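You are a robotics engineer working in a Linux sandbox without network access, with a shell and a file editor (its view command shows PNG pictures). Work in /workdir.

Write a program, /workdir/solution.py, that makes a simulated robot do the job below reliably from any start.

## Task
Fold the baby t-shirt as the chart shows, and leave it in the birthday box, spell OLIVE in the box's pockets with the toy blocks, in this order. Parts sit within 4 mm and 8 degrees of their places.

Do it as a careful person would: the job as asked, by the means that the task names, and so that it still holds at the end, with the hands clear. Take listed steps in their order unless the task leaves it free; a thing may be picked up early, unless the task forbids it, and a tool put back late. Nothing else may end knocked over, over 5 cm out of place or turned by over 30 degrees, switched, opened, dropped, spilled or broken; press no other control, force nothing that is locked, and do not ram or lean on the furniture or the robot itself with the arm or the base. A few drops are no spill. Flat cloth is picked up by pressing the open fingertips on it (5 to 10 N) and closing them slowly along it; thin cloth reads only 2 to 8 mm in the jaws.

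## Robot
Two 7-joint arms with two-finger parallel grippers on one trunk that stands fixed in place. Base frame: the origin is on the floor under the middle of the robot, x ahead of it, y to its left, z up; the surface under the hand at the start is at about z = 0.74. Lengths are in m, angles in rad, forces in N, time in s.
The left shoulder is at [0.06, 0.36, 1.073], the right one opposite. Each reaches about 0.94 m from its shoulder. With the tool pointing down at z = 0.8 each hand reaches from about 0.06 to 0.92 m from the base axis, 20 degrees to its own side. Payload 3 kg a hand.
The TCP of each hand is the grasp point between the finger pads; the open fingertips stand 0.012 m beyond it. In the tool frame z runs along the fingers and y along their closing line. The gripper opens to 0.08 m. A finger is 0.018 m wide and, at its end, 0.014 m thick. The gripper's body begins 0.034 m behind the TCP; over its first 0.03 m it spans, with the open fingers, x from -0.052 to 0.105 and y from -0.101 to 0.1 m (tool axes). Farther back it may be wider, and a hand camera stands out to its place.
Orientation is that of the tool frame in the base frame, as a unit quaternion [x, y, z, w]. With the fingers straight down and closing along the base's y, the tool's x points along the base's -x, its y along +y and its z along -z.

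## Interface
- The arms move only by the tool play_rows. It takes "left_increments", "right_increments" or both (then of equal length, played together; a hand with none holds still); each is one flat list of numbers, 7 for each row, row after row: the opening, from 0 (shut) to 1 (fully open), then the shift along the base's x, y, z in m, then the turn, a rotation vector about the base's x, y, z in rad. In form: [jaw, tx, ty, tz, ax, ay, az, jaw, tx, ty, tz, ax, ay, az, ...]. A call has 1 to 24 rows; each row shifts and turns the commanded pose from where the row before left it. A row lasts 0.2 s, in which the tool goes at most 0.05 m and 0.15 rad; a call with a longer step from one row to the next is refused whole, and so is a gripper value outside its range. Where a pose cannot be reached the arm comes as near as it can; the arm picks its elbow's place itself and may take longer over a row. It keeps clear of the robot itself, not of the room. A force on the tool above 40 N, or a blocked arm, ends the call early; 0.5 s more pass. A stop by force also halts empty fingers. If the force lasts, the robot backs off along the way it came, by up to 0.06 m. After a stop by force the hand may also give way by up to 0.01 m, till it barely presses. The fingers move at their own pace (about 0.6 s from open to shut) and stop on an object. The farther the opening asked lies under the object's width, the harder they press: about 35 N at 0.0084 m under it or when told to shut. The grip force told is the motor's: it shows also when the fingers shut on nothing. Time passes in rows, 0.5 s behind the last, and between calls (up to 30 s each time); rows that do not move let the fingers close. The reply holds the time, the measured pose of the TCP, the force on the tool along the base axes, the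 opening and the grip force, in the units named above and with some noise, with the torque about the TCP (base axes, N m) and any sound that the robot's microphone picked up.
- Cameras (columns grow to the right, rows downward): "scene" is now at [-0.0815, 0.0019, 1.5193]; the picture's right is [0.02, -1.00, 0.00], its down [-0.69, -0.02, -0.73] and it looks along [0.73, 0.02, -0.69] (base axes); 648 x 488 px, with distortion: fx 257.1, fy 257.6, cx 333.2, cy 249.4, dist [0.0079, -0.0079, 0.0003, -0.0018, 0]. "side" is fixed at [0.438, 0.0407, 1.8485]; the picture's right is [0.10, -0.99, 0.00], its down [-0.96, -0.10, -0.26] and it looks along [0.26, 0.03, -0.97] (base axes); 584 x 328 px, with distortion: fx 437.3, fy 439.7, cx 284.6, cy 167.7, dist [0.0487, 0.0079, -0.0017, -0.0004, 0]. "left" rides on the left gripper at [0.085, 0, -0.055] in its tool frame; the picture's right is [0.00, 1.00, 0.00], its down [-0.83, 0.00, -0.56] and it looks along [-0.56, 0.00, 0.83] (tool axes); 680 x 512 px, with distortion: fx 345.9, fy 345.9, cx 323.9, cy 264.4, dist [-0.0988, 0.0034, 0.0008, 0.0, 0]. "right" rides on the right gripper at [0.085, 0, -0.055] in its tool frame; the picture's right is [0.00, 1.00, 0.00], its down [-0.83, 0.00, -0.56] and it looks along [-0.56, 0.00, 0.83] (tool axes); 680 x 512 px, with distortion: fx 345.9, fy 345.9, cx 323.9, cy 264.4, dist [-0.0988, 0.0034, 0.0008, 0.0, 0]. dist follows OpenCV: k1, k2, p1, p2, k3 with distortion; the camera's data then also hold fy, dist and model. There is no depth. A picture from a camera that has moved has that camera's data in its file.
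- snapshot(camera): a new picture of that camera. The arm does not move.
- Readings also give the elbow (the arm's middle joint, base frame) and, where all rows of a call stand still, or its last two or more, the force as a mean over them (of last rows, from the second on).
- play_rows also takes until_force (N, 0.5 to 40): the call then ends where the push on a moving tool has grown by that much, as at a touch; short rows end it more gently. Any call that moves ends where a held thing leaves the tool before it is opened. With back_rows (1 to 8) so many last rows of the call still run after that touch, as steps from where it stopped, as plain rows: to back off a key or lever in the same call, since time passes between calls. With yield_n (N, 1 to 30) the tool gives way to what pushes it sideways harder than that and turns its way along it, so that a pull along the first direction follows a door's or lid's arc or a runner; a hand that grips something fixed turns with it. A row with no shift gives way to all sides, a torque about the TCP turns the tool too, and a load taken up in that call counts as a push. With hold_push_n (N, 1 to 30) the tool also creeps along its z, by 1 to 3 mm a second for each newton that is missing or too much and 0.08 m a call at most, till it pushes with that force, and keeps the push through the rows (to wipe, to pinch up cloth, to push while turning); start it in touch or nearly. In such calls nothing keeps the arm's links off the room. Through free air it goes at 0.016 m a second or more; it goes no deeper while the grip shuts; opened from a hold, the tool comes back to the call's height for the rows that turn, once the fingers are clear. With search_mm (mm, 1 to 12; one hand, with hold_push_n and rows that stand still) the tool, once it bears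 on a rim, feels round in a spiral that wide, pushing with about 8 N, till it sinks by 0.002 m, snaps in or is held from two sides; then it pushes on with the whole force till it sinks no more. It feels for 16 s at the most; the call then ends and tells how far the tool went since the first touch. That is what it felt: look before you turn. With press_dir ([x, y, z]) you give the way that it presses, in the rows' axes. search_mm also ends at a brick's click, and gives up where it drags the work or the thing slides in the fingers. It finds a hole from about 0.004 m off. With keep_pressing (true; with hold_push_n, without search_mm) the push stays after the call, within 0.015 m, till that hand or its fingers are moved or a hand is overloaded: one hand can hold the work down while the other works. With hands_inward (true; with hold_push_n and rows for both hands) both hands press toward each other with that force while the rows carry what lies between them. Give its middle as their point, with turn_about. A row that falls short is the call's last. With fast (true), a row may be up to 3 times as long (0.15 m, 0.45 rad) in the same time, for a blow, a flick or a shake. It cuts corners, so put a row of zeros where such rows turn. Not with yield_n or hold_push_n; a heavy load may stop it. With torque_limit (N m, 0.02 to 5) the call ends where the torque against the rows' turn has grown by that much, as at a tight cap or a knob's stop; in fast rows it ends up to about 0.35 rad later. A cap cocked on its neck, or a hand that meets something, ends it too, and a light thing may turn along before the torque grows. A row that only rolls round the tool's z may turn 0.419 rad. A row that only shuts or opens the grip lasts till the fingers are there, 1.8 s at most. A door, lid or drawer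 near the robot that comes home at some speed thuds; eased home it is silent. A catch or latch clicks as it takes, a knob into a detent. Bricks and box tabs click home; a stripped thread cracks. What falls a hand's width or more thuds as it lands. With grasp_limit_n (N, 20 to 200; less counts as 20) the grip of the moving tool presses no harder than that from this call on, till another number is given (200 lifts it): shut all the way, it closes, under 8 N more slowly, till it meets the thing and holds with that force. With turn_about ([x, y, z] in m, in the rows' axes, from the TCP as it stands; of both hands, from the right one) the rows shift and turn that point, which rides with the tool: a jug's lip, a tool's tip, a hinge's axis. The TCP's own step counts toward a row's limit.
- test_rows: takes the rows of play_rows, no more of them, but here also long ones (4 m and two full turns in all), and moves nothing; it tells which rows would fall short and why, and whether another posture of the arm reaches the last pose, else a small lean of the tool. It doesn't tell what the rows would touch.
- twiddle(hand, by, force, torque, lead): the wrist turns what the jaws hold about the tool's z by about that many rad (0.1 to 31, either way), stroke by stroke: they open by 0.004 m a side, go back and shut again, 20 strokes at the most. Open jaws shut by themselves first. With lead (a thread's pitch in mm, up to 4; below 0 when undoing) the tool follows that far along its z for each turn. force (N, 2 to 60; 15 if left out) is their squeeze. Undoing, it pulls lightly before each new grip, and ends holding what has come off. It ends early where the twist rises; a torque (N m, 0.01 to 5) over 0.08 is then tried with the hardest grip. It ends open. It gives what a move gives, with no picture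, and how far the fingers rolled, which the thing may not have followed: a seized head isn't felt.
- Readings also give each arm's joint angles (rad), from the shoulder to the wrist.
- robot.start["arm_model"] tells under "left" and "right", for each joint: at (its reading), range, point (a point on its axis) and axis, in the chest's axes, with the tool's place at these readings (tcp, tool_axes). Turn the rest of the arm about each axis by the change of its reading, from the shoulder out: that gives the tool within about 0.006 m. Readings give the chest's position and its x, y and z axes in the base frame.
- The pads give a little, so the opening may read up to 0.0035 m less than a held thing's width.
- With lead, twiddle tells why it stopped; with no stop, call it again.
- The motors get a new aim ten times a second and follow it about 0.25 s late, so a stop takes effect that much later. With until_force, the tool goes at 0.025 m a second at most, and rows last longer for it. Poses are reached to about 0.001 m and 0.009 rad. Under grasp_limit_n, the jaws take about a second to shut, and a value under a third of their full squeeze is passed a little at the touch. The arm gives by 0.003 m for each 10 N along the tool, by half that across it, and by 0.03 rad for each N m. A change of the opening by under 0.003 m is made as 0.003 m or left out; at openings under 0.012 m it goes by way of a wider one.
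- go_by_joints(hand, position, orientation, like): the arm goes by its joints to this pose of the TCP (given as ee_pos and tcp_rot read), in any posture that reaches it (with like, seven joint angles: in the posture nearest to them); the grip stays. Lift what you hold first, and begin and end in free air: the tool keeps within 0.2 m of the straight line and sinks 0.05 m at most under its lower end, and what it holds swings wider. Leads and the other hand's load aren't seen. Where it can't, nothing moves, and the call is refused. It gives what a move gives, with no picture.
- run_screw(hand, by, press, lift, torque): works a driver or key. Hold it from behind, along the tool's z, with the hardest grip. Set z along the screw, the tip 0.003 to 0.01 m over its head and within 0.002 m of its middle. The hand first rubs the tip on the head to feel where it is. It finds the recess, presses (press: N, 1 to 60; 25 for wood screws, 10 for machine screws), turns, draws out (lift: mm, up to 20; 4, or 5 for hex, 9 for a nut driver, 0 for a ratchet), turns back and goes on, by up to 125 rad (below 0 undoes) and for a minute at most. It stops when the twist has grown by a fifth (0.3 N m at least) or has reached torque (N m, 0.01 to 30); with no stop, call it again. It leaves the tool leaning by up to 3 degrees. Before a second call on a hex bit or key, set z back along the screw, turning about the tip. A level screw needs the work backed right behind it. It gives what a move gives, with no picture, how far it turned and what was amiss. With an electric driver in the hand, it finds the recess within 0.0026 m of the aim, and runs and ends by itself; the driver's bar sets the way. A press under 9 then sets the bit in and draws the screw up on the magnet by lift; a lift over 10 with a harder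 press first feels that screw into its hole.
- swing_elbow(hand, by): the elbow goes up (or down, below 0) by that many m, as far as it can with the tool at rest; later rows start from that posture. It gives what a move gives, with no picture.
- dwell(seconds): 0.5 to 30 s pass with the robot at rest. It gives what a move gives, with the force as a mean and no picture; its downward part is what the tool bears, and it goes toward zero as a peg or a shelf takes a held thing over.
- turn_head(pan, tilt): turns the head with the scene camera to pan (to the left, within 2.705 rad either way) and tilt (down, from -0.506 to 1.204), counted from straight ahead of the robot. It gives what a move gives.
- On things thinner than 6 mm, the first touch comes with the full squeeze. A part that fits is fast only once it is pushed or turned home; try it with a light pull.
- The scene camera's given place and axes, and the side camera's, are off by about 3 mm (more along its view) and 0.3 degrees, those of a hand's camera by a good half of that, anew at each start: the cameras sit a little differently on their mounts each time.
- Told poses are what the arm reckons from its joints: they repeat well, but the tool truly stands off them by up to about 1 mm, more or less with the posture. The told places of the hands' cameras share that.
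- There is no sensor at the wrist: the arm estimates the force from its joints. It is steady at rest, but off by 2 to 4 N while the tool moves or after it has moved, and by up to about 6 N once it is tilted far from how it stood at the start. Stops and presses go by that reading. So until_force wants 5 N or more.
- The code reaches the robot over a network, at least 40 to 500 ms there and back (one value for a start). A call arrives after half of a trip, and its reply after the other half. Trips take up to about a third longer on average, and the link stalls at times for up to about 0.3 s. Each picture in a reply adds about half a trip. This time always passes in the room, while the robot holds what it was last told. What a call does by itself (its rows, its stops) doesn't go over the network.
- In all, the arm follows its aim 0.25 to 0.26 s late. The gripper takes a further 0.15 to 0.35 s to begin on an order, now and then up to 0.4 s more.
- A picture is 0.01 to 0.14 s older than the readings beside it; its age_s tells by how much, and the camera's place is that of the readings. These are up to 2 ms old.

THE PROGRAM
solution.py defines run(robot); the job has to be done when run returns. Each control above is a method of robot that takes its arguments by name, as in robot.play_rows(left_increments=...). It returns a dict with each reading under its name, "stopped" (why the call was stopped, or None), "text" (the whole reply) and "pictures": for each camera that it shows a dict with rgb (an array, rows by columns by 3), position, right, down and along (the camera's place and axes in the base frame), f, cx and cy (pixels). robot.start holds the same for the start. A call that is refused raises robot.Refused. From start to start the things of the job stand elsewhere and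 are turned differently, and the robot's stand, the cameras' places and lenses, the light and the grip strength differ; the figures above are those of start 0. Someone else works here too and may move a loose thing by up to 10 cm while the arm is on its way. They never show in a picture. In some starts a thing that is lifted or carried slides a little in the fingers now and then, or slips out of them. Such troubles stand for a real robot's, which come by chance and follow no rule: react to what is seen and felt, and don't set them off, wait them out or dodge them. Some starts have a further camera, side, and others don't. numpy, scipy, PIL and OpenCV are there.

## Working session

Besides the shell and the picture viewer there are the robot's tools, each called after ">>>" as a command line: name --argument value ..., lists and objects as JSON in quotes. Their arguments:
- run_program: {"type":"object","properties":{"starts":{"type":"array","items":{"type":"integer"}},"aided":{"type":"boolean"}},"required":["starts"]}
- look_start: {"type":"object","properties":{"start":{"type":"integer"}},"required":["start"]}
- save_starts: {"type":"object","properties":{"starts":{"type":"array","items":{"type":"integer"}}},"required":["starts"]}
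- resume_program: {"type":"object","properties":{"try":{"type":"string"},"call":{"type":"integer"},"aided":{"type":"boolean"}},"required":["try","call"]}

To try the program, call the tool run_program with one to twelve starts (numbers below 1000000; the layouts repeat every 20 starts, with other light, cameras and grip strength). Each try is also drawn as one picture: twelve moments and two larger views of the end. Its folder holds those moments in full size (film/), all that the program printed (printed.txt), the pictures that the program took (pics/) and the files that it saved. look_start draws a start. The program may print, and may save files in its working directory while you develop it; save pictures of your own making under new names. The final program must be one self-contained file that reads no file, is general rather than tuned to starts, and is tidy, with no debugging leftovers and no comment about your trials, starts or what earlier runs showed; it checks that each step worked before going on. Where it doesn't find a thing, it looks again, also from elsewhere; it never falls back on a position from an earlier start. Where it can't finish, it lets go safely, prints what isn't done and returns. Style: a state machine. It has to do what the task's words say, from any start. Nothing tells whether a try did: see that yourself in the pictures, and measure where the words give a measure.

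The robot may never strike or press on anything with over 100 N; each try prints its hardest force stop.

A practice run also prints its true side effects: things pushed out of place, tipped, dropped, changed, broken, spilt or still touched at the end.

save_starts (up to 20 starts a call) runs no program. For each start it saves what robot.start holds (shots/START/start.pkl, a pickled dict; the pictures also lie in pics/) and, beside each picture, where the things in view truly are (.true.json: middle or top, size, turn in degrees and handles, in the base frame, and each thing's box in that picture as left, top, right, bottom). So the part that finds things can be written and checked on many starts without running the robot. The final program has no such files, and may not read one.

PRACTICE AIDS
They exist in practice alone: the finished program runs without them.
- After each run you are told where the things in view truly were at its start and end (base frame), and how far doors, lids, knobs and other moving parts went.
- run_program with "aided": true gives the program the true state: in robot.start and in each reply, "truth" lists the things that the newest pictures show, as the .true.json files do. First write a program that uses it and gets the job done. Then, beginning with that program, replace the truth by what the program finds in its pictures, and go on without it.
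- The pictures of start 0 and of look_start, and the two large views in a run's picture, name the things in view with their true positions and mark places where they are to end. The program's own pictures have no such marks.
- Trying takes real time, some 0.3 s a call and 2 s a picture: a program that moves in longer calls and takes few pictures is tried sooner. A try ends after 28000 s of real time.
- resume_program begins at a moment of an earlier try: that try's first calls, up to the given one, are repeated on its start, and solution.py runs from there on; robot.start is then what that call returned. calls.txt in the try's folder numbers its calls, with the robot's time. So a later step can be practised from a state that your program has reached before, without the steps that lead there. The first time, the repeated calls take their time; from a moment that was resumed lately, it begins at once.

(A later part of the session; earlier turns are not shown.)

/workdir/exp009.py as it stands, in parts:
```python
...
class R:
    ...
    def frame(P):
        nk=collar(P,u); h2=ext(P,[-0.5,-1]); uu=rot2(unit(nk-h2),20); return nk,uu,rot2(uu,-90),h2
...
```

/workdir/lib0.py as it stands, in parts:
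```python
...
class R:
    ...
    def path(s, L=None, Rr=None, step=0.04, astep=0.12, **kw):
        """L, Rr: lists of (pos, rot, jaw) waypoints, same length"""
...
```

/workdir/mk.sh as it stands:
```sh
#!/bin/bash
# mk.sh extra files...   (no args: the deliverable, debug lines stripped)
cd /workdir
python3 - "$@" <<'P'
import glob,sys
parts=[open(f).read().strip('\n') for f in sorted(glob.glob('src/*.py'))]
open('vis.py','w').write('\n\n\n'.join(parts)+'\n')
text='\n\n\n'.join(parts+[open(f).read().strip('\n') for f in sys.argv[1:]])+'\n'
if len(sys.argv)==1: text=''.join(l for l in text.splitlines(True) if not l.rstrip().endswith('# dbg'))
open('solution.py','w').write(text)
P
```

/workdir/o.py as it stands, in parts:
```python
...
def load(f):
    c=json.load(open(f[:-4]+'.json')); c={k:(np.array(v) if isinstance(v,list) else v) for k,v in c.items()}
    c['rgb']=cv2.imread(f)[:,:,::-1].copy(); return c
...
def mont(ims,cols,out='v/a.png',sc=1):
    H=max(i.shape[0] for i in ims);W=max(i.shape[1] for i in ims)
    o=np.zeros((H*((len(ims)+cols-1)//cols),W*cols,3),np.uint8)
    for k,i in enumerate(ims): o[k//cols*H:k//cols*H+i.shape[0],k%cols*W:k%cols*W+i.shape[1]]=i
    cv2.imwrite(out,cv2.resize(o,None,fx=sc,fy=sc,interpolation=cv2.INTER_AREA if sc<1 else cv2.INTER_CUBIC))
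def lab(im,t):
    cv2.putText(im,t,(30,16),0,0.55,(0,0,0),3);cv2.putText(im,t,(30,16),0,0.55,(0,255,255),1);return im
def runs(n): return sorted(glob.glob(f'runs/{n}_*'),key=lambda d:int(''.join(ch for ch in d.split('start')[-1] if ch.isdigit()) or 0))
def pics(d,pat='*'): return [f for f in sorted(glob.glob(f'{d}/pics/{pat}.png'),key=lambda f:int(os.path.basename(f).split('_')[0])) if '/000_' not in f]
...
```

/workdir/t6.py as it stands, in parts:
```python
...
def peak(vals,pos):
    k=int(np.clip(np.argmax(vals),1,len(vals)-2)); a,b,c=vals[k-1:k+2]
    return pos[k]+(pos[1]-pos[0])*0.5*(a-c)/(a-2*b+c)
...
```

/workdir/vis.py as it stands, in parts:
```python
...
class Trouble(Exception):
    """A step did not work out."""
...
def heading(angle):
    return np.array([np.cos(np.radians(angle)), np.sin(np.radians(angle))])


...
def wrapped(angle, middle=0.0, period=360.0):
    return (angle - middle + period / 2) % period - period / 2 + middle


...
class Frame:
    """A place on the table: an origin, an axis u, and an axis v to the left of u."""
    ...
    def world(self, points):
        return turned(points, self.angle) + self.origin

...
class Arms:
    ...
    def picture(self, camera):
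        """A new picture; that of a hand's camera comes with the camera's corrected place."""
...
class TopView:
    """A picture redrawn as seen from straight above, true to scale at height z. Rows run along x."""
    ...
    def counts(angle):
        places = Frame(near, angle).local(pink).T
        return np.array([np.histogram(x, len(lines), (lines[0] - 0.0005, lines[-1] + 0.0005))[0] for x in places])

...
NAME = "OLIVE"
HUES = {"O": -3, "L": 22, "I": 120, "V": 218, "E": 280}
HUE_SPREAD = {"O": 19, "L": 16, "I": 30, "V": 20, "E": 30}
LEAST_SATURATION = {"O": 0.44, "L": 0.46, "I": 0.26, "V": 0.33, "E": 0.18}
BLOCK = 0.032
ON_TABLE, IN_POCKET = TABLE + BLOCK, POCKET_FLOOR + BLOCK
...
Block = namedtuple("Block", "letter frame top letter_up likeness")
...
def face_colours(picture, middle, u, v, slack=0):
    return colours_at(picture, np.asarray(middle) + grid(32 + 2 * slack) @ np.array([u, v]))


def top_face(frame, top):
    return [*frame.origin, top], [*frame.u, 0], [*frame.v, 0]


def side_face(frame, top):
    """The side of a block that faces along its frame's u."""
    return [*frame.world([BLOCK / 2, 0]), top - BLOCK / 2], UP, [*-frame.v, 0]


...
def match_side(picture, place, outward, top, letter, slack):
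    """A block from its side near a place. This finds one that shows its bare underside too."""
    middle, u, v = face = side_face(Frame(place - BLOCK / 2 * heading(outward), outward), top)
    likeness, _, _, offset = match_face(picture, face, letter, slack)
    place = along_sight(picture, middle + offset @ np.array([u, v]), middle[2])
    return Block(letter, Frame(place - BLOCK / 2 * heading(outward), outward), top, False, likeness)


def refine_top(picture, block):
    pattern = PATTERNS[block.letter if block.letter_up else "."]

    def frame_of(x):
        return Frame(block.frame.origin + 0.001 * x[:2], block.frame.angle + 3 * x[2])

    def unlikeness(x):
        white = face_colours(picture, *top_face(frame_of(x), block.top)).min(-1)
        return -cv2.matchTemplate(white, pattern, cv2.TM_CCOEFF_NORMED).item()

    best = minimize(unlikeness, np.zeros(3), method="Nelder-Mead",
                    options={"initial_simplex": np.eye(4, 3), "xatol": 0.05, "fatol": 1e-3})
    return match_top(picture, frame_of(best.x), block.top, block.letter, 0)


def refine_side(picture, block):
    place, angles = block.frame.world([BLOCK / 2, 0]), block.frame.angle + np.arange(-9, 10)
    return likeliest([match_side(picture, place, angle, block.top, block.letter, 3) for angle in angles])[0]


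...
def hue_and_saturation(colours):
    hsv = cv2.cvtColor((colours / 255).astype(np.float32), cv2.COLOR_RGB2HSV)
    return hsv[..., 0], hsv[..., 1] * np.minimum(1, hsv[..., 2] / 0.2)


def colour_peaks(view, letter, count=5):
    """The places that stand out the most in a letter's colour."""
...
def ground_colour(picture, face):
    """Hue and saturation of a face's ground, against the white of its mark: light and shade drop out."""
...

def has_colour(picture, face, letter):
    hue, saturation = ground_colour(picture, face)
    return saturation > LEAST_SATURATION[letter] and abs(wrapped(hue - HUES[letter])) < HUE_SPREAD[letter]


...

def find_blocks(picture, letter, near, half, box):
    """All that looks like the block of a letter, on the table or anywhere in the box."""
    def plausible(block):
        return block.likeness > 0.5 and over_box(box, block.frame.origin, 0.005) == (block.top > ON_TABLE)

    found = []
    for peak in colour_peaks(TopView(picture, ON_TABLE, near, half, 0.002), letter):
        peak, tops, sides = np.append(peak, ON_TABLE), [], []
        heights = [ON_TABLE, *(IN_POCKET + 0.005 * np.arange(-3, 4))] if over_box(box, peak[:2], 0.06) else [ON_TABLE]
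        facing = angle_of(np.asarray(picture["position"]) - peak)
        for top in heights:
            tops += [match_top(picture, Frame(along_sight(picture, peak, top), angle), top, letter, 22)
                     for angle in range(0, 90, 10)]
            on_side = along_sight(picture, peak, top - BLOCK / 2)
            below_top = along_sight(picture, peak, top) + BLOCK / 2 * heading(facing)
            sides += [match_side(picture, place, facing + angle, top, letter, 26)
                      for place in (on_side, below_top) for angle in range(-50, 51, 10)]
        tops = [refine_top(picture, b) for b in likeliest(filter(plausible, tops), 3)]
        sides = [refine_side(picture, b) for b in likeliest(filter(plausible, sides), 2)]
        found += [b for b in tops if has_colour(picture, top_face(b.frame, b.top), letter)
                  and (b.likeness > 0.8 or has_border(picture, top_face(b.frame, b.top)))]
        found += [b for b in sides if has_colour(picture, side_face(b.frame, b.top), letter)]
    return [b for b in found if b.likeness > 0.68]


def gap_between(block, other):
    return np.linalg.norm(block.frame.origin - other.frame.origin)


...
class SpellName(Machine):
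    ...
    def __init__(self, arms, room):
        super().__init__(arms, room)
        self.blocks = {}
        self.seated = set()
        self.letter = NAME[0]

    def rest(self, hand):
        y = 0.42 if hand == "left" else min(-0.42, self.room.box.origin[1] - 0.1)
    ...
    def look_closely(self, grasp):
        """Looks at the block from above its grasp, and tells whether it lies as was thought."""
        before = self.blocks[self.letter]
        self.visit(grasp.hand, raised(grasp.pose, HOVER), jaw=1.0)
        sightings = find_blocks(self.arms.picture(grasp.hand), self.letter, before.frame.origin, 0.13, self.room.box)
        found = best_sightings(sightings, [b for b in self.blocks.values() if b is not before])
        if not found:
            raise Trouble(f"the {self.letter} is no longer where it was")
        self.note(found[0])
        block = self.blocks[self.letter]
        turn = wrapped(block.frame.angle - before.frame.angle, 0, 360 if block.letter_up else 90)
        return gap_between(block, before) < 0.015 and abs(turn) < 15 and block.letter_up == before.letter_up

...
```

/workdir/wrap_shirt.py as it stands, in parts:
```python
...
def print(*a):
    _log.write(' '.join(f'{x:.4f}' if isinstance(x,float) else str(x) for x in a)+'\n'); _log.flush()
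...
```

```bash
cd /workdir; cat > t37.py <<'E'
import o, numpy as np, cv2, os
from vis import *
np.set_printoptions(precision=3,suppress=True,linewidth=200)
d='runs/043_start68'
fs=o.pics(d); snaps=[l.split() for l in open(d+'/calls.txt') if 'snapshot' in l]
box=Frame((0.841,-0.3),0); ims=[]
for f,s in zip(fs,snaps):
    t=float(s[1])
    if not 306<t<362: continue
    p=o.load(f); close=p['position'][2]<0.96
    a=((0.73,0.432),0.13) if close else ((0.75,p['position'][1]),(0.24,0.34))
    print(os.path.basename(f),t,p['position'],[(np.round(b.frame.origin,3).tolist(),round(b.frame.angle),round(b.top,3),bool(b.letter_up),round(b.likeness,2)) for b in find_blocks(p,'L',*a,box)])
    if close or len(ims)==0 and p['position'][1]>0.2: ims.append(o.lab(p['rgb'][:,:,::-1].copy(),os.path.basename(f)))
o.mont(ims[:4],2)
E
python3 t37.py
```

```text
202_right.png 312.7 [ 0.658 -0.299  1.079] []
205_left.png 317.9 [0.64  0.369 1.1  ] [([0.733, 0.431], -112, 0.772, False, 0.77)]
207_right.png 321.8 [ 0.637 -0.002  1.096] []
209_left.png 326.4 [0.641 0.551 1.1  ] [([0.734, 0.433], 160, 0.772, False, 0.7)]
211_left.png 329.2 [0.433 0.48  1.02 ] [([0.701, 0.439], 74, 0.772, False, 0.79), ([0.701, 0.439], 73, 0.772, False, 0.79), ([0.701, 0.439], 74, 0.772, False, 0.79), ([0.733, 0.431], 161, 0.772, False, 0.79), ([0.733, 0.431], 160, 0.772, False, 0.79)]
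213_left.png 333.1 [0.721 0.523 0.903] []
219_right.png 339.0 [ 0.656 -0.299  1.08 ] []
221_left.png 344.1 [0.642 0.369 1.101] []
223_right.png 348.0 [ 0.637 -0.     1.097] []
225_left.png 352.1 [0.641 0.549 1.1  ] []
228_left.png 354.1 [0.431 0.481 1.02 ] [([0.7, 0.44], 73, 0.772, False, 0.8), ([0.7, 0.44], 74, 0.772, False, 0.8), ([0.7, 0.44], -16, 0.772, False, 0.8), ([0.732, 0.431], 161, 0.772, False, 0.78), ([0.732, 0.432], 163, 0.772, False, 0.78)]
230_left.png 357.8 [0.722 0.522 0.902] []
232_left.png 358.9 [0.762 0.514 0.903] []
```

View /workdir/v/a.png

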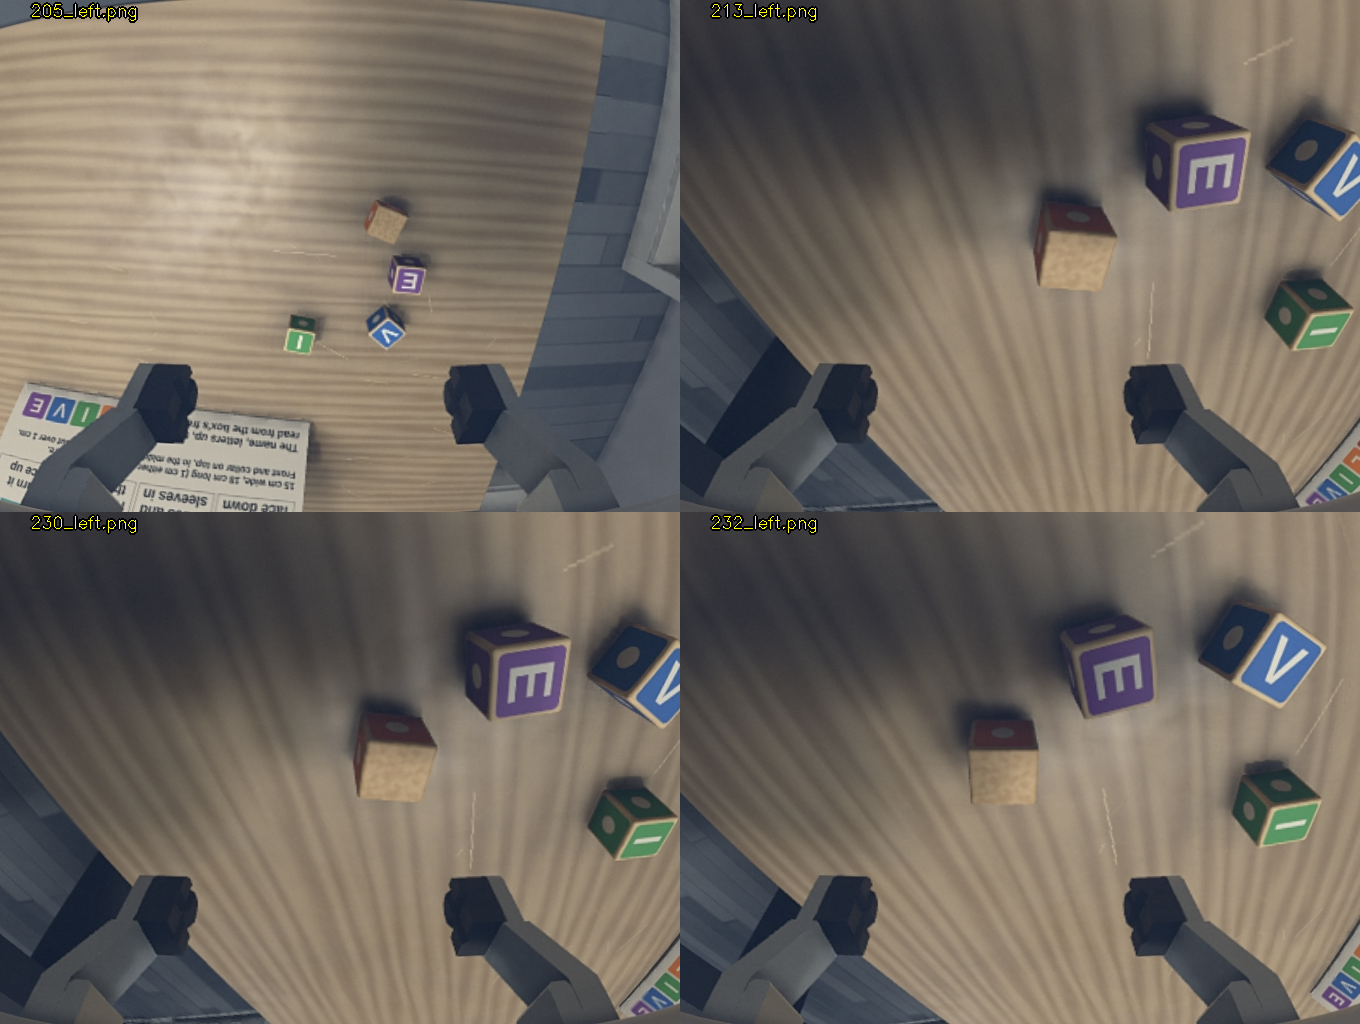

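```bash
cd /workdir; cat > t38.py <<'E'
import o, numpy as np, cv2, os
from vis import *
np.set_printoptions(precision=3,suppress=True,linewidth=200)
for d,c,A,T in (('runs/043_start68',np.array((0.731,0.432)),68,(306,470)),('runs/041_start55',np.array((0.668,0.102)),8,(356,460))):
  fs=o.pics(d); snaps=[l.split() for l in open(d+'/calls.txt') if 'snapshot' in l]
  for f,s in zip(fs,snaps):
    if not T[0]<float(s[1])<T[1]: continue
    p=o.load(f); cam=p['position']
    if np.linalg.norm(cam[:2]-c)>0.35: continue
    out=[]
    for k in range(4):
        fr=Frame(c,A+90*k)
        if (cam[:2]-c)@fr.u>0.04:
            b=refine_side(p,match_side(p,fr.world([0.016,0]),fr.angle,ON_TABLE,'L',8))
            out.append((fr.angle,round(b.likeness,2),b.frame.origin.round(3).tolist(),np.round(ground_colour(p,side_face(b.frame,b.top)),2).tolist()))
    pk=colour_peaks(TopView(p,ON_TABLE,c,0.13,0.002),'L')
    print(os.path.basename(f),cam,np.linalg.norm(pk-c,axis=1).min().round(3),out)
E
python3 t38.py
```

```text
205_left.png [0.64  0.369 1.1  ] 0.013 [(158.0, 0.46, [0.733, 0.434], [26.97, 0.16]), (248.0, 0.77, [0.733, 0.431], [31.4, 0.57])]
209_left.png [0.641 0.551 1.1  ] 0.004 [(68.0, 0.56, [0.732, 0.432], [35.85, 0.34]), (158.0, 0.7, [0.734, 0.433], [23.28, 0.63])]
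211_left.png [0.433 0.48  1.02 ] 0.013 [(158.0, 0.79, [0.733, 0.431], [14.82, 0.7]), (248.0, 0.42, [0.731, 0.431], [36.03, 0.28])]
213_left.png [0.721 0.523 0.903] 0.006 [(68.0, 0.65, [0.726, 0.431], [4.82, 0.58]), (158.0, 0.36, [0.734, 0.444], [354.52, 0.22])]
221_left.png [0.642 0.369 1.101] 0.013 [(158.0, 0.48, [0.734, 0.434], [19.87, 0.21]), (248.0, 0.76, [0.733, 0.432], [31.09, 0.54])]
225_left.png [0.641 0.549 1.1  ] 0.004 [(68.0, 0.56, [0.731, 0.433], [37.45, 0.36]), (158.0, 0.67, [0.734, 0.433], [21.31, 0.63])]
228_left.png [0.431 0.481 1.02 ] 0.013 [(158.0, 0.78, [0.732, 0.432], [14.15, 0.69]), (248.0, 0.39, [0.732, 0.431], [39.06, 0.29])]
230_left.png [0.722 0.522 0.902] 0.006 [(68.0, 0.68, [0.727, 0.43], [5.98, 0.58]), (158.0, 0.34, [0.734, 0.443], [0.1, 0.15])]
232_left.png [0.762 0.514 0.903] 0.003 [(68.0, 0.66, [0.727, 0.43], [3.57, 0.59])]
239_left.png [0.64  0.368 1.101] 0.015 [(158.0, 0.43, [0.733, 0.433], [10.1, 0.25]), (248.0, 0.74, [0.734, 0.431], [31.28, 0.53])]
244_left.png [0.64 0.55 1.1 ] 0.003 [(68.0, 0.55, [0.731, 0.432], [36.35, 0.4]), (158.0, 0.66, [0.733, 0.432], [19.49, 0.63])]
246_left.png [0.433 0.48  1.021] 0.015 [(158.0, 0.79, [0.733, 0.431], [12.66, 0.7]), (248.0, 0.46, [0.732, 0.43], [37.41, 0.31])]
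248_left.png [0.723 0.522 0.903] 0.006 [(68.0, 0.67, [0.727, 0.431], [5.44, 0.56]), (158.0, 0.64, [0.729, 0.431], [20.61, 0.47])]
256_left.png [0.64  0.368 1.1  ] 0.012 [(158.0, 0.42, [0.734, 0.434], [28.92, 0.29]), (248.0, 0.75, [0.734, 0.432], [31.91, 0.57])]
260_left.png [0.64  0.551 1.101] 0.003 [(68.0, 0.52, [0.732, 0.432], [37.0, 0.37]), (158.0, 0.69, [0.733, 0.432], [19.68, 0.64])]
262_left.png [0.432 0.48  1.02 ] 0.011 [(158.0, 0.78, [0.733, 0.431], [16.12, 0.72]), (248.0, 0.41, [0.732, 0.431], [40.46, 0.27])]
264_left.png [0.721 0.523 0.903] 0.006 [(68.0, 0.66, [0.728, 0.43], [8.3, 0.58]), (158.0, 0.64, [0.729, 0.431], [21.45, 0.55])]
272_left.png [0.64  0.368 1.1  ] 0.012 [(158.0, 0.24, [0.735, 0.442], [356.51, 0.23]), (248.0, 0.77, [0.734, 0.431], [31.1, 0.53])]
276_left.png [0.64 0.55 1.1 ] 0.003 [(68.0, 0.58, [0.731, 0.432], [32.93, 0.35]), (158.0, 0.67, [0.733, 0.432], [19.26, 0.63])]
278_left.png [0.432 0.48  1.021] 0.015 [(158.0, 0.82, [0.732, 0.432], [14.42, 0.71]), (248.0, 0.41, [0.732, 0.43], [39.24, 0.19])]
280_left.png [0.759 0.513 0.902] 0.002 [(68.0, 0.63, [0.728, 0.431], [6.26, 0.59])]
288_left.png [0.64  0.368 1.1  ] 0.015 [(158.0, 0.25, [0.73, 0.432], [1.54, 0.05]), (248.0, 0.79, [0.734, 0.43], [29.25, 0.52])]
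292_left.png [0.639 0.55  1.099] 0.003 [(68.0, 0.56, [0.731, 0.432], [42.98, 0.37]), (158.0, 0.69, [0.734, 0.432], [20.9, 0.67])]
294_left.png [0.433 0.481 1.021] 0.015 [(158.0, 0.81, [0.732, 0.432], [14.19, 0.71]), (248.0, 0.42, [0.732, 0.431], [36.51, 0.23])]
297_left.png [0.721 0.523 0.903] 0.006 [(68.0, 0.67, [0.727, 0.43], [5.83, 0.57]), (158.0, 0.65, [0.729, 0.431], [18.87, 0.54])]
200_left.png [0.64  0.369 1.1  ] 0.022 [(98.0, 0.82, [0.669, 0.101], [21.47, 0.84])]
202_right.png [ 0.638 -0.002  1.096] 0.014 [(188.0, 0.4, [0.667, 0.101], [21.48, 0.4]), (278.0, 0.79, [0.666, 0.103], [29.85, 0.65])]
207_left.png [0.656 0.187 0.902] 0.004 [(98.0, 0.75, [0.667, 0.103], [12.29, 0.77])]
214_left.png [0.638 0.371 1.099] 0.022 [(98.0, 0.82, [0.669, 0.102], [21.5, 0.83])]
217_right.png [ 0.638 -0.001  1.096] 0.012 [(188.0, 0.38, [0.667, 0.1], [22.53, 0.39]), (278.0, 0.8, [0.666, 0.103], [30.43, 0.61])]
221_left.png [0.655 0.187 0.902] 0.004 [(98.0, 0.76, [0.667, 0.102], [13.69, 0.78])]
229_left.png [0.64  0.369 1.1  ] 0.022 [(98.0, 0.83, [0.669, 0.102], [19.08, 0.81])]
231_right.png [ 0.636 -0.002  1.095] 0.014 [(188.0, 0.44, [0.668, 0.101], [19.75, 0.43]), (278.0, 0.79, [0.667, 0.103], [28.41, 0.63])]
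235_left.png [0.655 0.189 0.903] 0.004 [(98.0, 0.78, [0.667, 0.103], [12.51, 0.79])]
243_left.png [0.641 0.37  1.1  ] 0.022 [(98.0, 0.84, [0.669, 0.102], [21.93, 0.84])]
245_right.png [ 0.638 -0.002  1.096] 0.014 [(188.0, 0.39, [0.668, 0.1], [23.53, 0.41]), (278.0, 0.82, [0.667, 0.103], [27.22, 0.61])]
249_left.png [0.655 0.186 0.903] 0.004 [(98.0, 0.74, [0.667, 0.102], [11.62, 0.78])]
```

```bash
cd /workdir; python3 - <<'E'
def sub(f,a,b):
    s=open(f).read(); assert s.count(a)==1,(f,a,s.count(a)); open(f,'w').write(s.replace(a,b))
f='src/cc_block_vision.py'
sub(f,'''def refine_top(picture, block):
''','''def match_bare(picture, frame, top, slack):
    """Searches the top's plane for a plain square; gives how well its weakest edge stands out, and its frame."""
    colours = np.log(face_colours(picture, *top_face(frame, top), slack + 6) + 10)
    edge = np.zeros((44, 44), np.float32)
    edge[7:10, 10:34], edge[2:5, 10:34] = 1 / 72, -1 / 72
    steps = [np.linalg.norm(cv2.filter2D(colours, -1, np.rot90(edge, k).copy()), axis=-1) for k in range(4)]
    variance = cv2.blur(colours ** 2, (28, 28)) - cv2.blur(colours, (28, 28)) ** 2
    scores = (np.min(steps, 0) + 0.2 * np.mean(steps, 0) - 2 * np.sqrt(np.abs(variance).sum(-1)))[22:-21, 22:-21]
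    cell = np.unravel_index(np.argmax(scores), scores.shape)
    return float(scores[cell]), Frame(frame.world((np.array(cell) - slack) * 0.001), frame.angle)


def refine_top(picture, block):
''')
E
./mk.sh; cp solution_043.py solution.py; cat > t39.py <<'E'
import o, numpy as np, cv2, os,time
from vis import *
np.set_printoptions(precision=3,suppress=True,linewidth=200)
def bare(p,peak):
    s,fr=max((match_bare(p,Frame(peak,a),ON_TABLE,30) for a in range(0,90,10)),key=lambda m:m[0])
    return max((match_bare(p,Frame(fr.origin,fr.angle+a),ON_TABLE,3) for a in range(-6,7,2)),key=lambda m:m[0])
for d,c,A,T in (('runs/043_start68',np.array((0.731,0.432)),68,(306,390)),('runs/041_start55',np.array((0.668,0.102)),8,(356,400))):
  fs=o.pics(d); snaps=[l.split() for l in open(d+'/calls.txt') if 'snapshot' in l]
  for f,s in zip(fs,snaps):
    if not T[0]<float(s[1])<T[1]: continue
    p=o.load(f); cam=p['position']
    if np.linalg.norm(cam[:2]-c)>0.35: continue
    t=time.time(); out=[]; neg=[]
    for L in 'LOIVE':
      for pk in colour_peaks(TopView(p,ON_TABLE,c,0.13 if cam[2]<0.95 else 0.25,0.002),L):
        sc,fr=bare(p,pk)
        if np.linalg.norm(fr.origin-c)<0.01:
            if L=='L':
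              col=np.median(face_colours(p,*top_face(fr,ON_TABLE)).reshape(-1,3),0)
              out.append((round(sc,2),fr.origin.round(3).tolist(),fr.angle,np.round([x.item() for x in hue_and_saturation(col[None,None])],2).tolist()))
              for k in range(4):
                g=Frame(fr.origin,fr.angle+90*k)
                if (cam[:2]-c)@g.u>0.04:
                    b=match_side(p,g.world([0.016,0]),g.angle,ON_TABLE,'L',4); out.append((round(b.likeness,2),np.round(ground_colour(p,side_face(b.frame,b.top)),2).tolist()))
        else: neg.append(round(sc,2))
    print(os.path.basename(f),cam,out[:3],'neg',sorted(neg)[-2:],round(time.time()-t,1))
E
python3 t39.py
```

```text
205_left.png [0.64  0.369 1.1  ] [(0.34, [0.733, 0.432], 70.0, [33.75, 0.31]), (0.44, [20.52, 0.2]), (0.74, [30.75, 0.56])] neg [0.06, 0.06] 2.3
209_left.png [0.641 0.551 1.1  ] [(0.2, [0.733, 0.431], 68.0, [34.55, 0.31]), (0.56, [37.2, 0.29]), (0.68, [22.25, 0.62])] neg [0.24, 0.24] 2.1
211_left.png [0.433 0.48  1.02 ] [(0.38, [0.732, 0.431], 68.0, [34.03, 0.36]), (0.79, [14.73, 0.7]), (0.42, [37.02, 0.28])] neg [0.12, 0.13] 2.3
213_left.png [0.721 0.523 0.903] [(0.09, [0.727, 0.43], 66.0, [33.1, 0.33]), (0.65, [6.24, 0.58]), (0.49, [21.65, 0.5])] neg [0.39, 0.39] 2.5
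221_left.png [0.642 0.369 1.101] [(0.35, [0.732, 0.432], 70.0, [33.33, 0.32]), (0.47, [16.18, 0.25]), (0.74, [30.26, 0.55])] neg [0.06, 0.06] 2.4
225_left.png [0.641 0.549 1.1  ] [(0.21, [0.733, 0.432], 68.0, [34.43, 0.32]), (0.54, [36.89, 0.35]), (0.65, [18.72, 0.6])] neg [0.23, 0.23] 2.2
228_left.png [0.431 0.481 1.02 ] [(0.39, [0.731, 0.431], 68.0, [33.8, 0.36]), (0.77, [14.16, 0.69]), (0.39, [36.81, 0.29])] neg [0.09, 0.09] 2.3
230_left.png [0.722 0.522 0.902] [(0.05, [0.728, 0.43], 66.0, [33.21, 0.33]), (0.69, [5.92, 0.58]), (0.46, [23.31, 0.48])] neg [0.37, 0.37] 2.5
232_left.png [0.762 0.514 0.903] [] neg [0.21, 0.28] 2.7
239_left.png [0.64  0.368 1.101] [(0.36, [0.733, 0.431], 70.0, [34.47, 0.32]), (0.47, [22.87, 0.31]), (0.71, [31.6, 0.55])] neg [0.05, 0.05] 2.3
244_left.png [0.64 0.55 1.1 ] [(0.22, [0.732, 0.432], 68.0, [34.43, 0.32]), (0.55, [28.96, 0.33]), (0.64, [20.3, 0.65])] neg [0.23, 0.23] 2.1
246_left.png [0.433 0.48  1.021] [(0.37, [0.731, 0.43], 68.0, [34.29, 0.36]), (0.79, [12.72, 0.7]), (0.46, [38.52, 0.3])] neg [0.09, 0.09] 2.3
248_left.png [0.723 0.522 0.903] [(0.07, [0.728, 0.43], 66.0, [32.9, 0.33]), (0.68, [5.19, 0.57]), (0.48, [23.65, 0.43])] neg [0.39, 0.39] 2.5
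200_left.png [0.64  0.369 1.1  ] [(0.25, [0.67, 0.102], 8.0, [35.61, 0.3]), (0.82, [22.07, 0.84])] neg [0.24, 0.24] 1.8
202_right.png [ 0.638 -0.002  1.096] [(0.36, [0.667, 0.102], 8.0, [33.1, 0.32]), (0.32, [19.81, 0.24]), (0.8, [28.85, 0.63])] neg [0.23, 0.23] 1.7
207_left.png [0.656 0.187 0.902] [(-0.01, [0.667, 0.103], 8.0, [30.0, 0.32]), (0.74, [10.78, 0.77])] neg [0.19, 0.2] 1.9
214_left.png [0.638 0.371 1.099] [(0.24, [0.669, 0.102], 8.0, [35.08, 0.31]), (0.82, [21.44, 0.83])] neg [0.24, 0.24] 1.6
217_right.png [ 0.638 -0.001  1.096] [(0.34, [0.666, 0.102], 8.0, [32.68, 0.32]), (0.42, [30.49, 0.28]), (0.8, [32.42, 0.63])] neg [0.23, 0.23] 1.6
```

```bash
cd /workdir; python3 - <<'E'
def sub(f,a,b):
    s=open(f).read(); assert s.count(a)==1,(f,a,s.count(a)); open(f,'w').write(s.replace(a,b))
f='src/cc_block_vision.py'
s=open(f).read(); a=s.index('def match_bare'); b=s.index('def refine_top')
open(f,'w').write(s[:a]+'''def match_bare(picture, frame, slack):
    """Searches for a plain square of wood on top of a block; gives how well its edges stand out, and its frame."""
    colours = np.log(face_colours(picture, *top_face(frame, ON_TABLE), slack + 6) + 10)
    edge = np.zeros((44, 44), np.float32)
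    edge[7:10, 10:34], edge[2:5, 10:34] = 1 / 72, -1 / 72
    steps = [np.linalg.norm(cv2.filter2D(colours, -1, np.rot90(edge, k).copy()), axis=-1) for k in range(4)]
    mean = cv2.blur(colours, (28, 28))
    spread = np.sqrt(np.abs(cv2.blur(colours ** 2, (28, 28)) - mean ** 2).sum(-1))
    wooden = (np.abs(mean[..., :2] - mean[..., 1:] - 0.2) < 0.17).all(-1)
    scores = np.where(wooden, np.min(steps, 0) + 0.2 * np.mean(steps, 0) - 2 * spread, -1)[22:-21, 22:-21]
    cell = np.unravel_index(np.argmax(scores), scores.shape)
    return float(scores[cell]), Frame(frame.world((np.array(cell) - slack) * 0.001), frame.angle)


'''+s[b:])
sub(f,'''def has_colour(picture, face, letter):
    hue, saturation = ground_colour(picture, face)
    return saturation > LEAST_SATURATION[letter] and abs(wrapped(hue - HUES[letter])) < HUE_SPREAD[letter]
''','''def has_colour(picture, face, letter, leeway=0):
    hue, saturation = ground_colour(picture, face)
    return saturation > LEAST_SATURATION[letter] and abs(wrapped(hue - HUES[letter])) < HUE_SPREAD[letter] + leeway
''')
sub(f,'''def find_blocks(picture''','''def upside_down(picture, place, letter):
    """Sightings of a block near a place that has its bare underside on top, and a side in the letter's colour."""
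    frame = Frame(place, 0)
    for angles, slack in ((range(0, 90, 10), 30), (range(-6, 7, 2), 3)):
        outline, frame = max((match_bare(picture, Frame(frame.origin, frame.angle + a), slack) for a in angles),
                             key=lambda match: match[0])
    for outward in frame.angle + np.arange(0, 360, 90):
        if outline > -0.1 and (np.asarray(picture["position"])[:2] - frame.origin) @ heading(outward) > 0.04:
            side = match_side(picture, frame.origin + BLOCK / 2 * heading(outward), outward, ON_TABLE, letter, 4)
            if side.likeness > 0.55 and has_colour(picture, side_face(side.frame, ON_TABLE), letter, 6):
                yield Block(letter, frame, ON_TABLE, False, 0.45 + 0.4 * (side.likeness + outline))


def find_blocks(picture''')
sub(f,'''        found += [b for b in sides if has_colour(picture, side_face(b.frame, b.top), letter)]
''','''        found += [b for b in sides if has_colour(picture, side_face(b.frame, b.top), letter)]
        found += filter(plausible, upside_down(picture, peak[:2], letter))
''')
sub(f,'''    """A block from its side near a place. This finds one that shows its bare underside too."""''','''    """A block from its side near a place."""''')
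f='src/f_blocks.py'
sub(f,'''        self.letter = NAME[0]
''','''        self.letter = NAME[0]
        self.overlooked = None
''')
sub(f,'''        """Looks at the block from above its grasp, and tells whether it lies as was thought."""
''','''        """Looks at the block from above its grasp, and tells whether it lies as was thought.

        A tipped block can be hard to see in the hand's shadow; if a new search finds it there again, that counts.
        """
''')
sub(f,'''        if not found:
            raise Trouble(f"the {self.letter} is no longer where it was")
''','''        if not found:
            last, self.overlooked = self.overlooked, before
            if last and not before.letter_up and gap_between(last, before) < 0.01:
                return True
            raise Trouble(f"the {self.letter} is no longer where it was")
''')
E
./mk.sh; cat > t40.py <<'E'
import o, numpy as np, cv2, os,time
from vis import *
np.set_printoptions(precision=3,suppress=True,linewidth=200)
box=Frame((0.841,-0.3),0)
for d,c,A,T in (('runs/043_start68',np.array((0.731,0.432)),68,(306,415)),('runs/041_start55',np.array((0.668,0.102)),8,(356,400))):
  fs=o.pics(d); snaps=[l.split() for l in open(d+'/calls.txt') if 'snapshot' in l]
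  for f,s in zip(fs,snaps):
    if not T[0]<float(s[1])<T[1]: continue
    p=o.load(f); cam=p['position']
    if np.linalg.norm(cam[:2]-c)>0.35: continue
    a=(c,0.13) if cam[2]<0.95 else ((0.75,cam[1]),(0.24,0.34)); t=time.time()
    F=sorted(find_blocks(p,'L',*a,box),key=trust,reverse=True)
    print(os.path.basename(f),cam,[(np.round(b.frame.origin,3).tolist(),round(b.frame.angle%90),round(b.likeness,2)) for b in F[:1]],'ghost',[round(b.likeness,2) for b in F if np.linalg.norm(b.frame.origin-c)>0.01][:1],round(time.time()-t,1))
E
cat > t41.py <<'E'
import o,numpy as np,sys,time,re
import vis as N
for d in o.runs('043')+o.runs('040'):
    k=int(d.split('start')[-1])
    if str(k) not in sys.argv[1].split(','): continue
    fs=o.pics(d); snaps=[l.split() for l in open(d+'/calls.txt') if 'snapshot' in l]; T=[float(re.match(r'(\d+) s',l)[1]) for l in open(d+'/printed.txt') if 'survey' in l][0]
    n=0; out=[]
    for f,s in zip(fs,snaps):
        if float(s[1])<T or n>4: continue
        p=o.load(f); n+=1; cam=p['position']
        a=(cam[:2],0.15) if cam[2]<0.96 else ((0.75,cam[1]),(0.24,0.34))
        for L in 'OLIVE':
            for pk in N.colour_peaks(N.TopView(p,N.ON_TABLE,*a,0.002),L):
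                out+=[(f[-13:-4],L,b.frame.origin.round(2).tolist(),round(b.likeness,2)) for b in N.upside_down(p,pk,L) if b.likeness>0.68]
    print(k,sorted(set(map(str,out))),flush=True)
E
export OMP_NUM_THREADS=1; (timeout 70 python3 t41.py 54,56,57,58,59,60,129 > /tmp/a.txt &); timeout 60 python3 t40.py; timeout 45 python3 t41.py 62,64,70,75; cat /tmp/a.txt
```

```text
205_left.png [0.64  0.369 1.1  ] [([0.732, 0.431], 70, 0.89)] ghost [] 1.1
209_left.png [0.641 0.551 1.1  ] [([0.733, 0.432], 68, 0.81)] ghost [] 1.1
211_left.png [0.433 0.48  1.02 ] [([0.731, 0.431], 68, 0.92)] ghost [0.79] 1.2
213_left.png [0.721 0.523 0.903] [([0.727, 0.43], 66, 0.75)] ghost [] 1.0
221_left.png [0.642 0.369 1.101] [([0.733, 0.432], 70, 0.88)] ghost [] 1.0
225_left.png [0.641 0.549 1.1  ] [([0.733, 0.432], 68, 0.8)] ghost [] 1.0
228_left.png [0.431 0.481 1.02 ] [([0.731, 0.431], 68, 0.92)] ghost [0.8] 1.1
230_left.png [0.722 0.522 0.902] [([0.728, 0.43], 66, 0.75)] ghost [] 1.1
232_left.png [0.762 0.514 0.903] [] ghost [] 1.0
239_left.png [0.64  0.368 1.101] [([0.733, 0.431], 72, 0.86)] ghost [] 1.0
244_left.png [0.64 0.55 1.1 ] [([0.733, 0.431], 68, 0.8)] ghost [] 1.1
246_left.png [0.433 0.48  1.021] [([0.732, 0.431], 68, 0.91)] ghost [0.79] 1.1
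248_left.png [0.723 0.522 0.903] [([0.728, 0.43], 66, 0.75)] ghost [] 1.0
256_left.png [0.64  0.368 1.1  ] [([0.733, 0.432], 70, 0.87)] ghost [] 1.0
260_left.png [0.64  0.551 1.101] [([0.733, 0.431], 68, 0.81)] ghost [] 1.0
262_left.png [0.432 0.48  1.02 ] [([0.732, 0.431], 68, 0.92)] ghost [0.81] 1.1
264_left.png [0.721 0.523 0.903] [([0.729, 0.429], 66, 0.76)] ghost [] 0.9
200_left.png [0.64  0.369 1.1  ] [([0.67, 0.103], 8, 0.88)] ghost [] 0.9
202_right.png [ 0.638 -0.002  1.096] [] ghost [] 1.7
207_left.png [0.656 0.187 0.902] [([0.667, 0.103], 9, 0.75)] ghost [] 0.9
214_left.png [0.638 0.371 1.099] [([0.67, 0.103], 8, 0.88)] ghost [] 0.9
217_right.png [ 0.638 -0.001  1.096] [] ghost [] 1.7
62 []
64 ["('/164_left', 'O', [0.58, 0.3], 0.71)"]
70 []
54 []
56 []
57 []
58 []
59 []
60 []
```

```bash
cd /workdir; ./mk.sh; cp solution.py solution_044.py; rm -rf src_044; cp -r src src_044; timeout 100 python3 fake4.py "[1]" | tail -3; awk 'length>120' solution.py; grep -c dbg solution.py; cmp solution.py solution_044.py
```

```text
318 s: survey
    The packet is 15.0 cm wide and 18.0 cm long.
Done.
0
```

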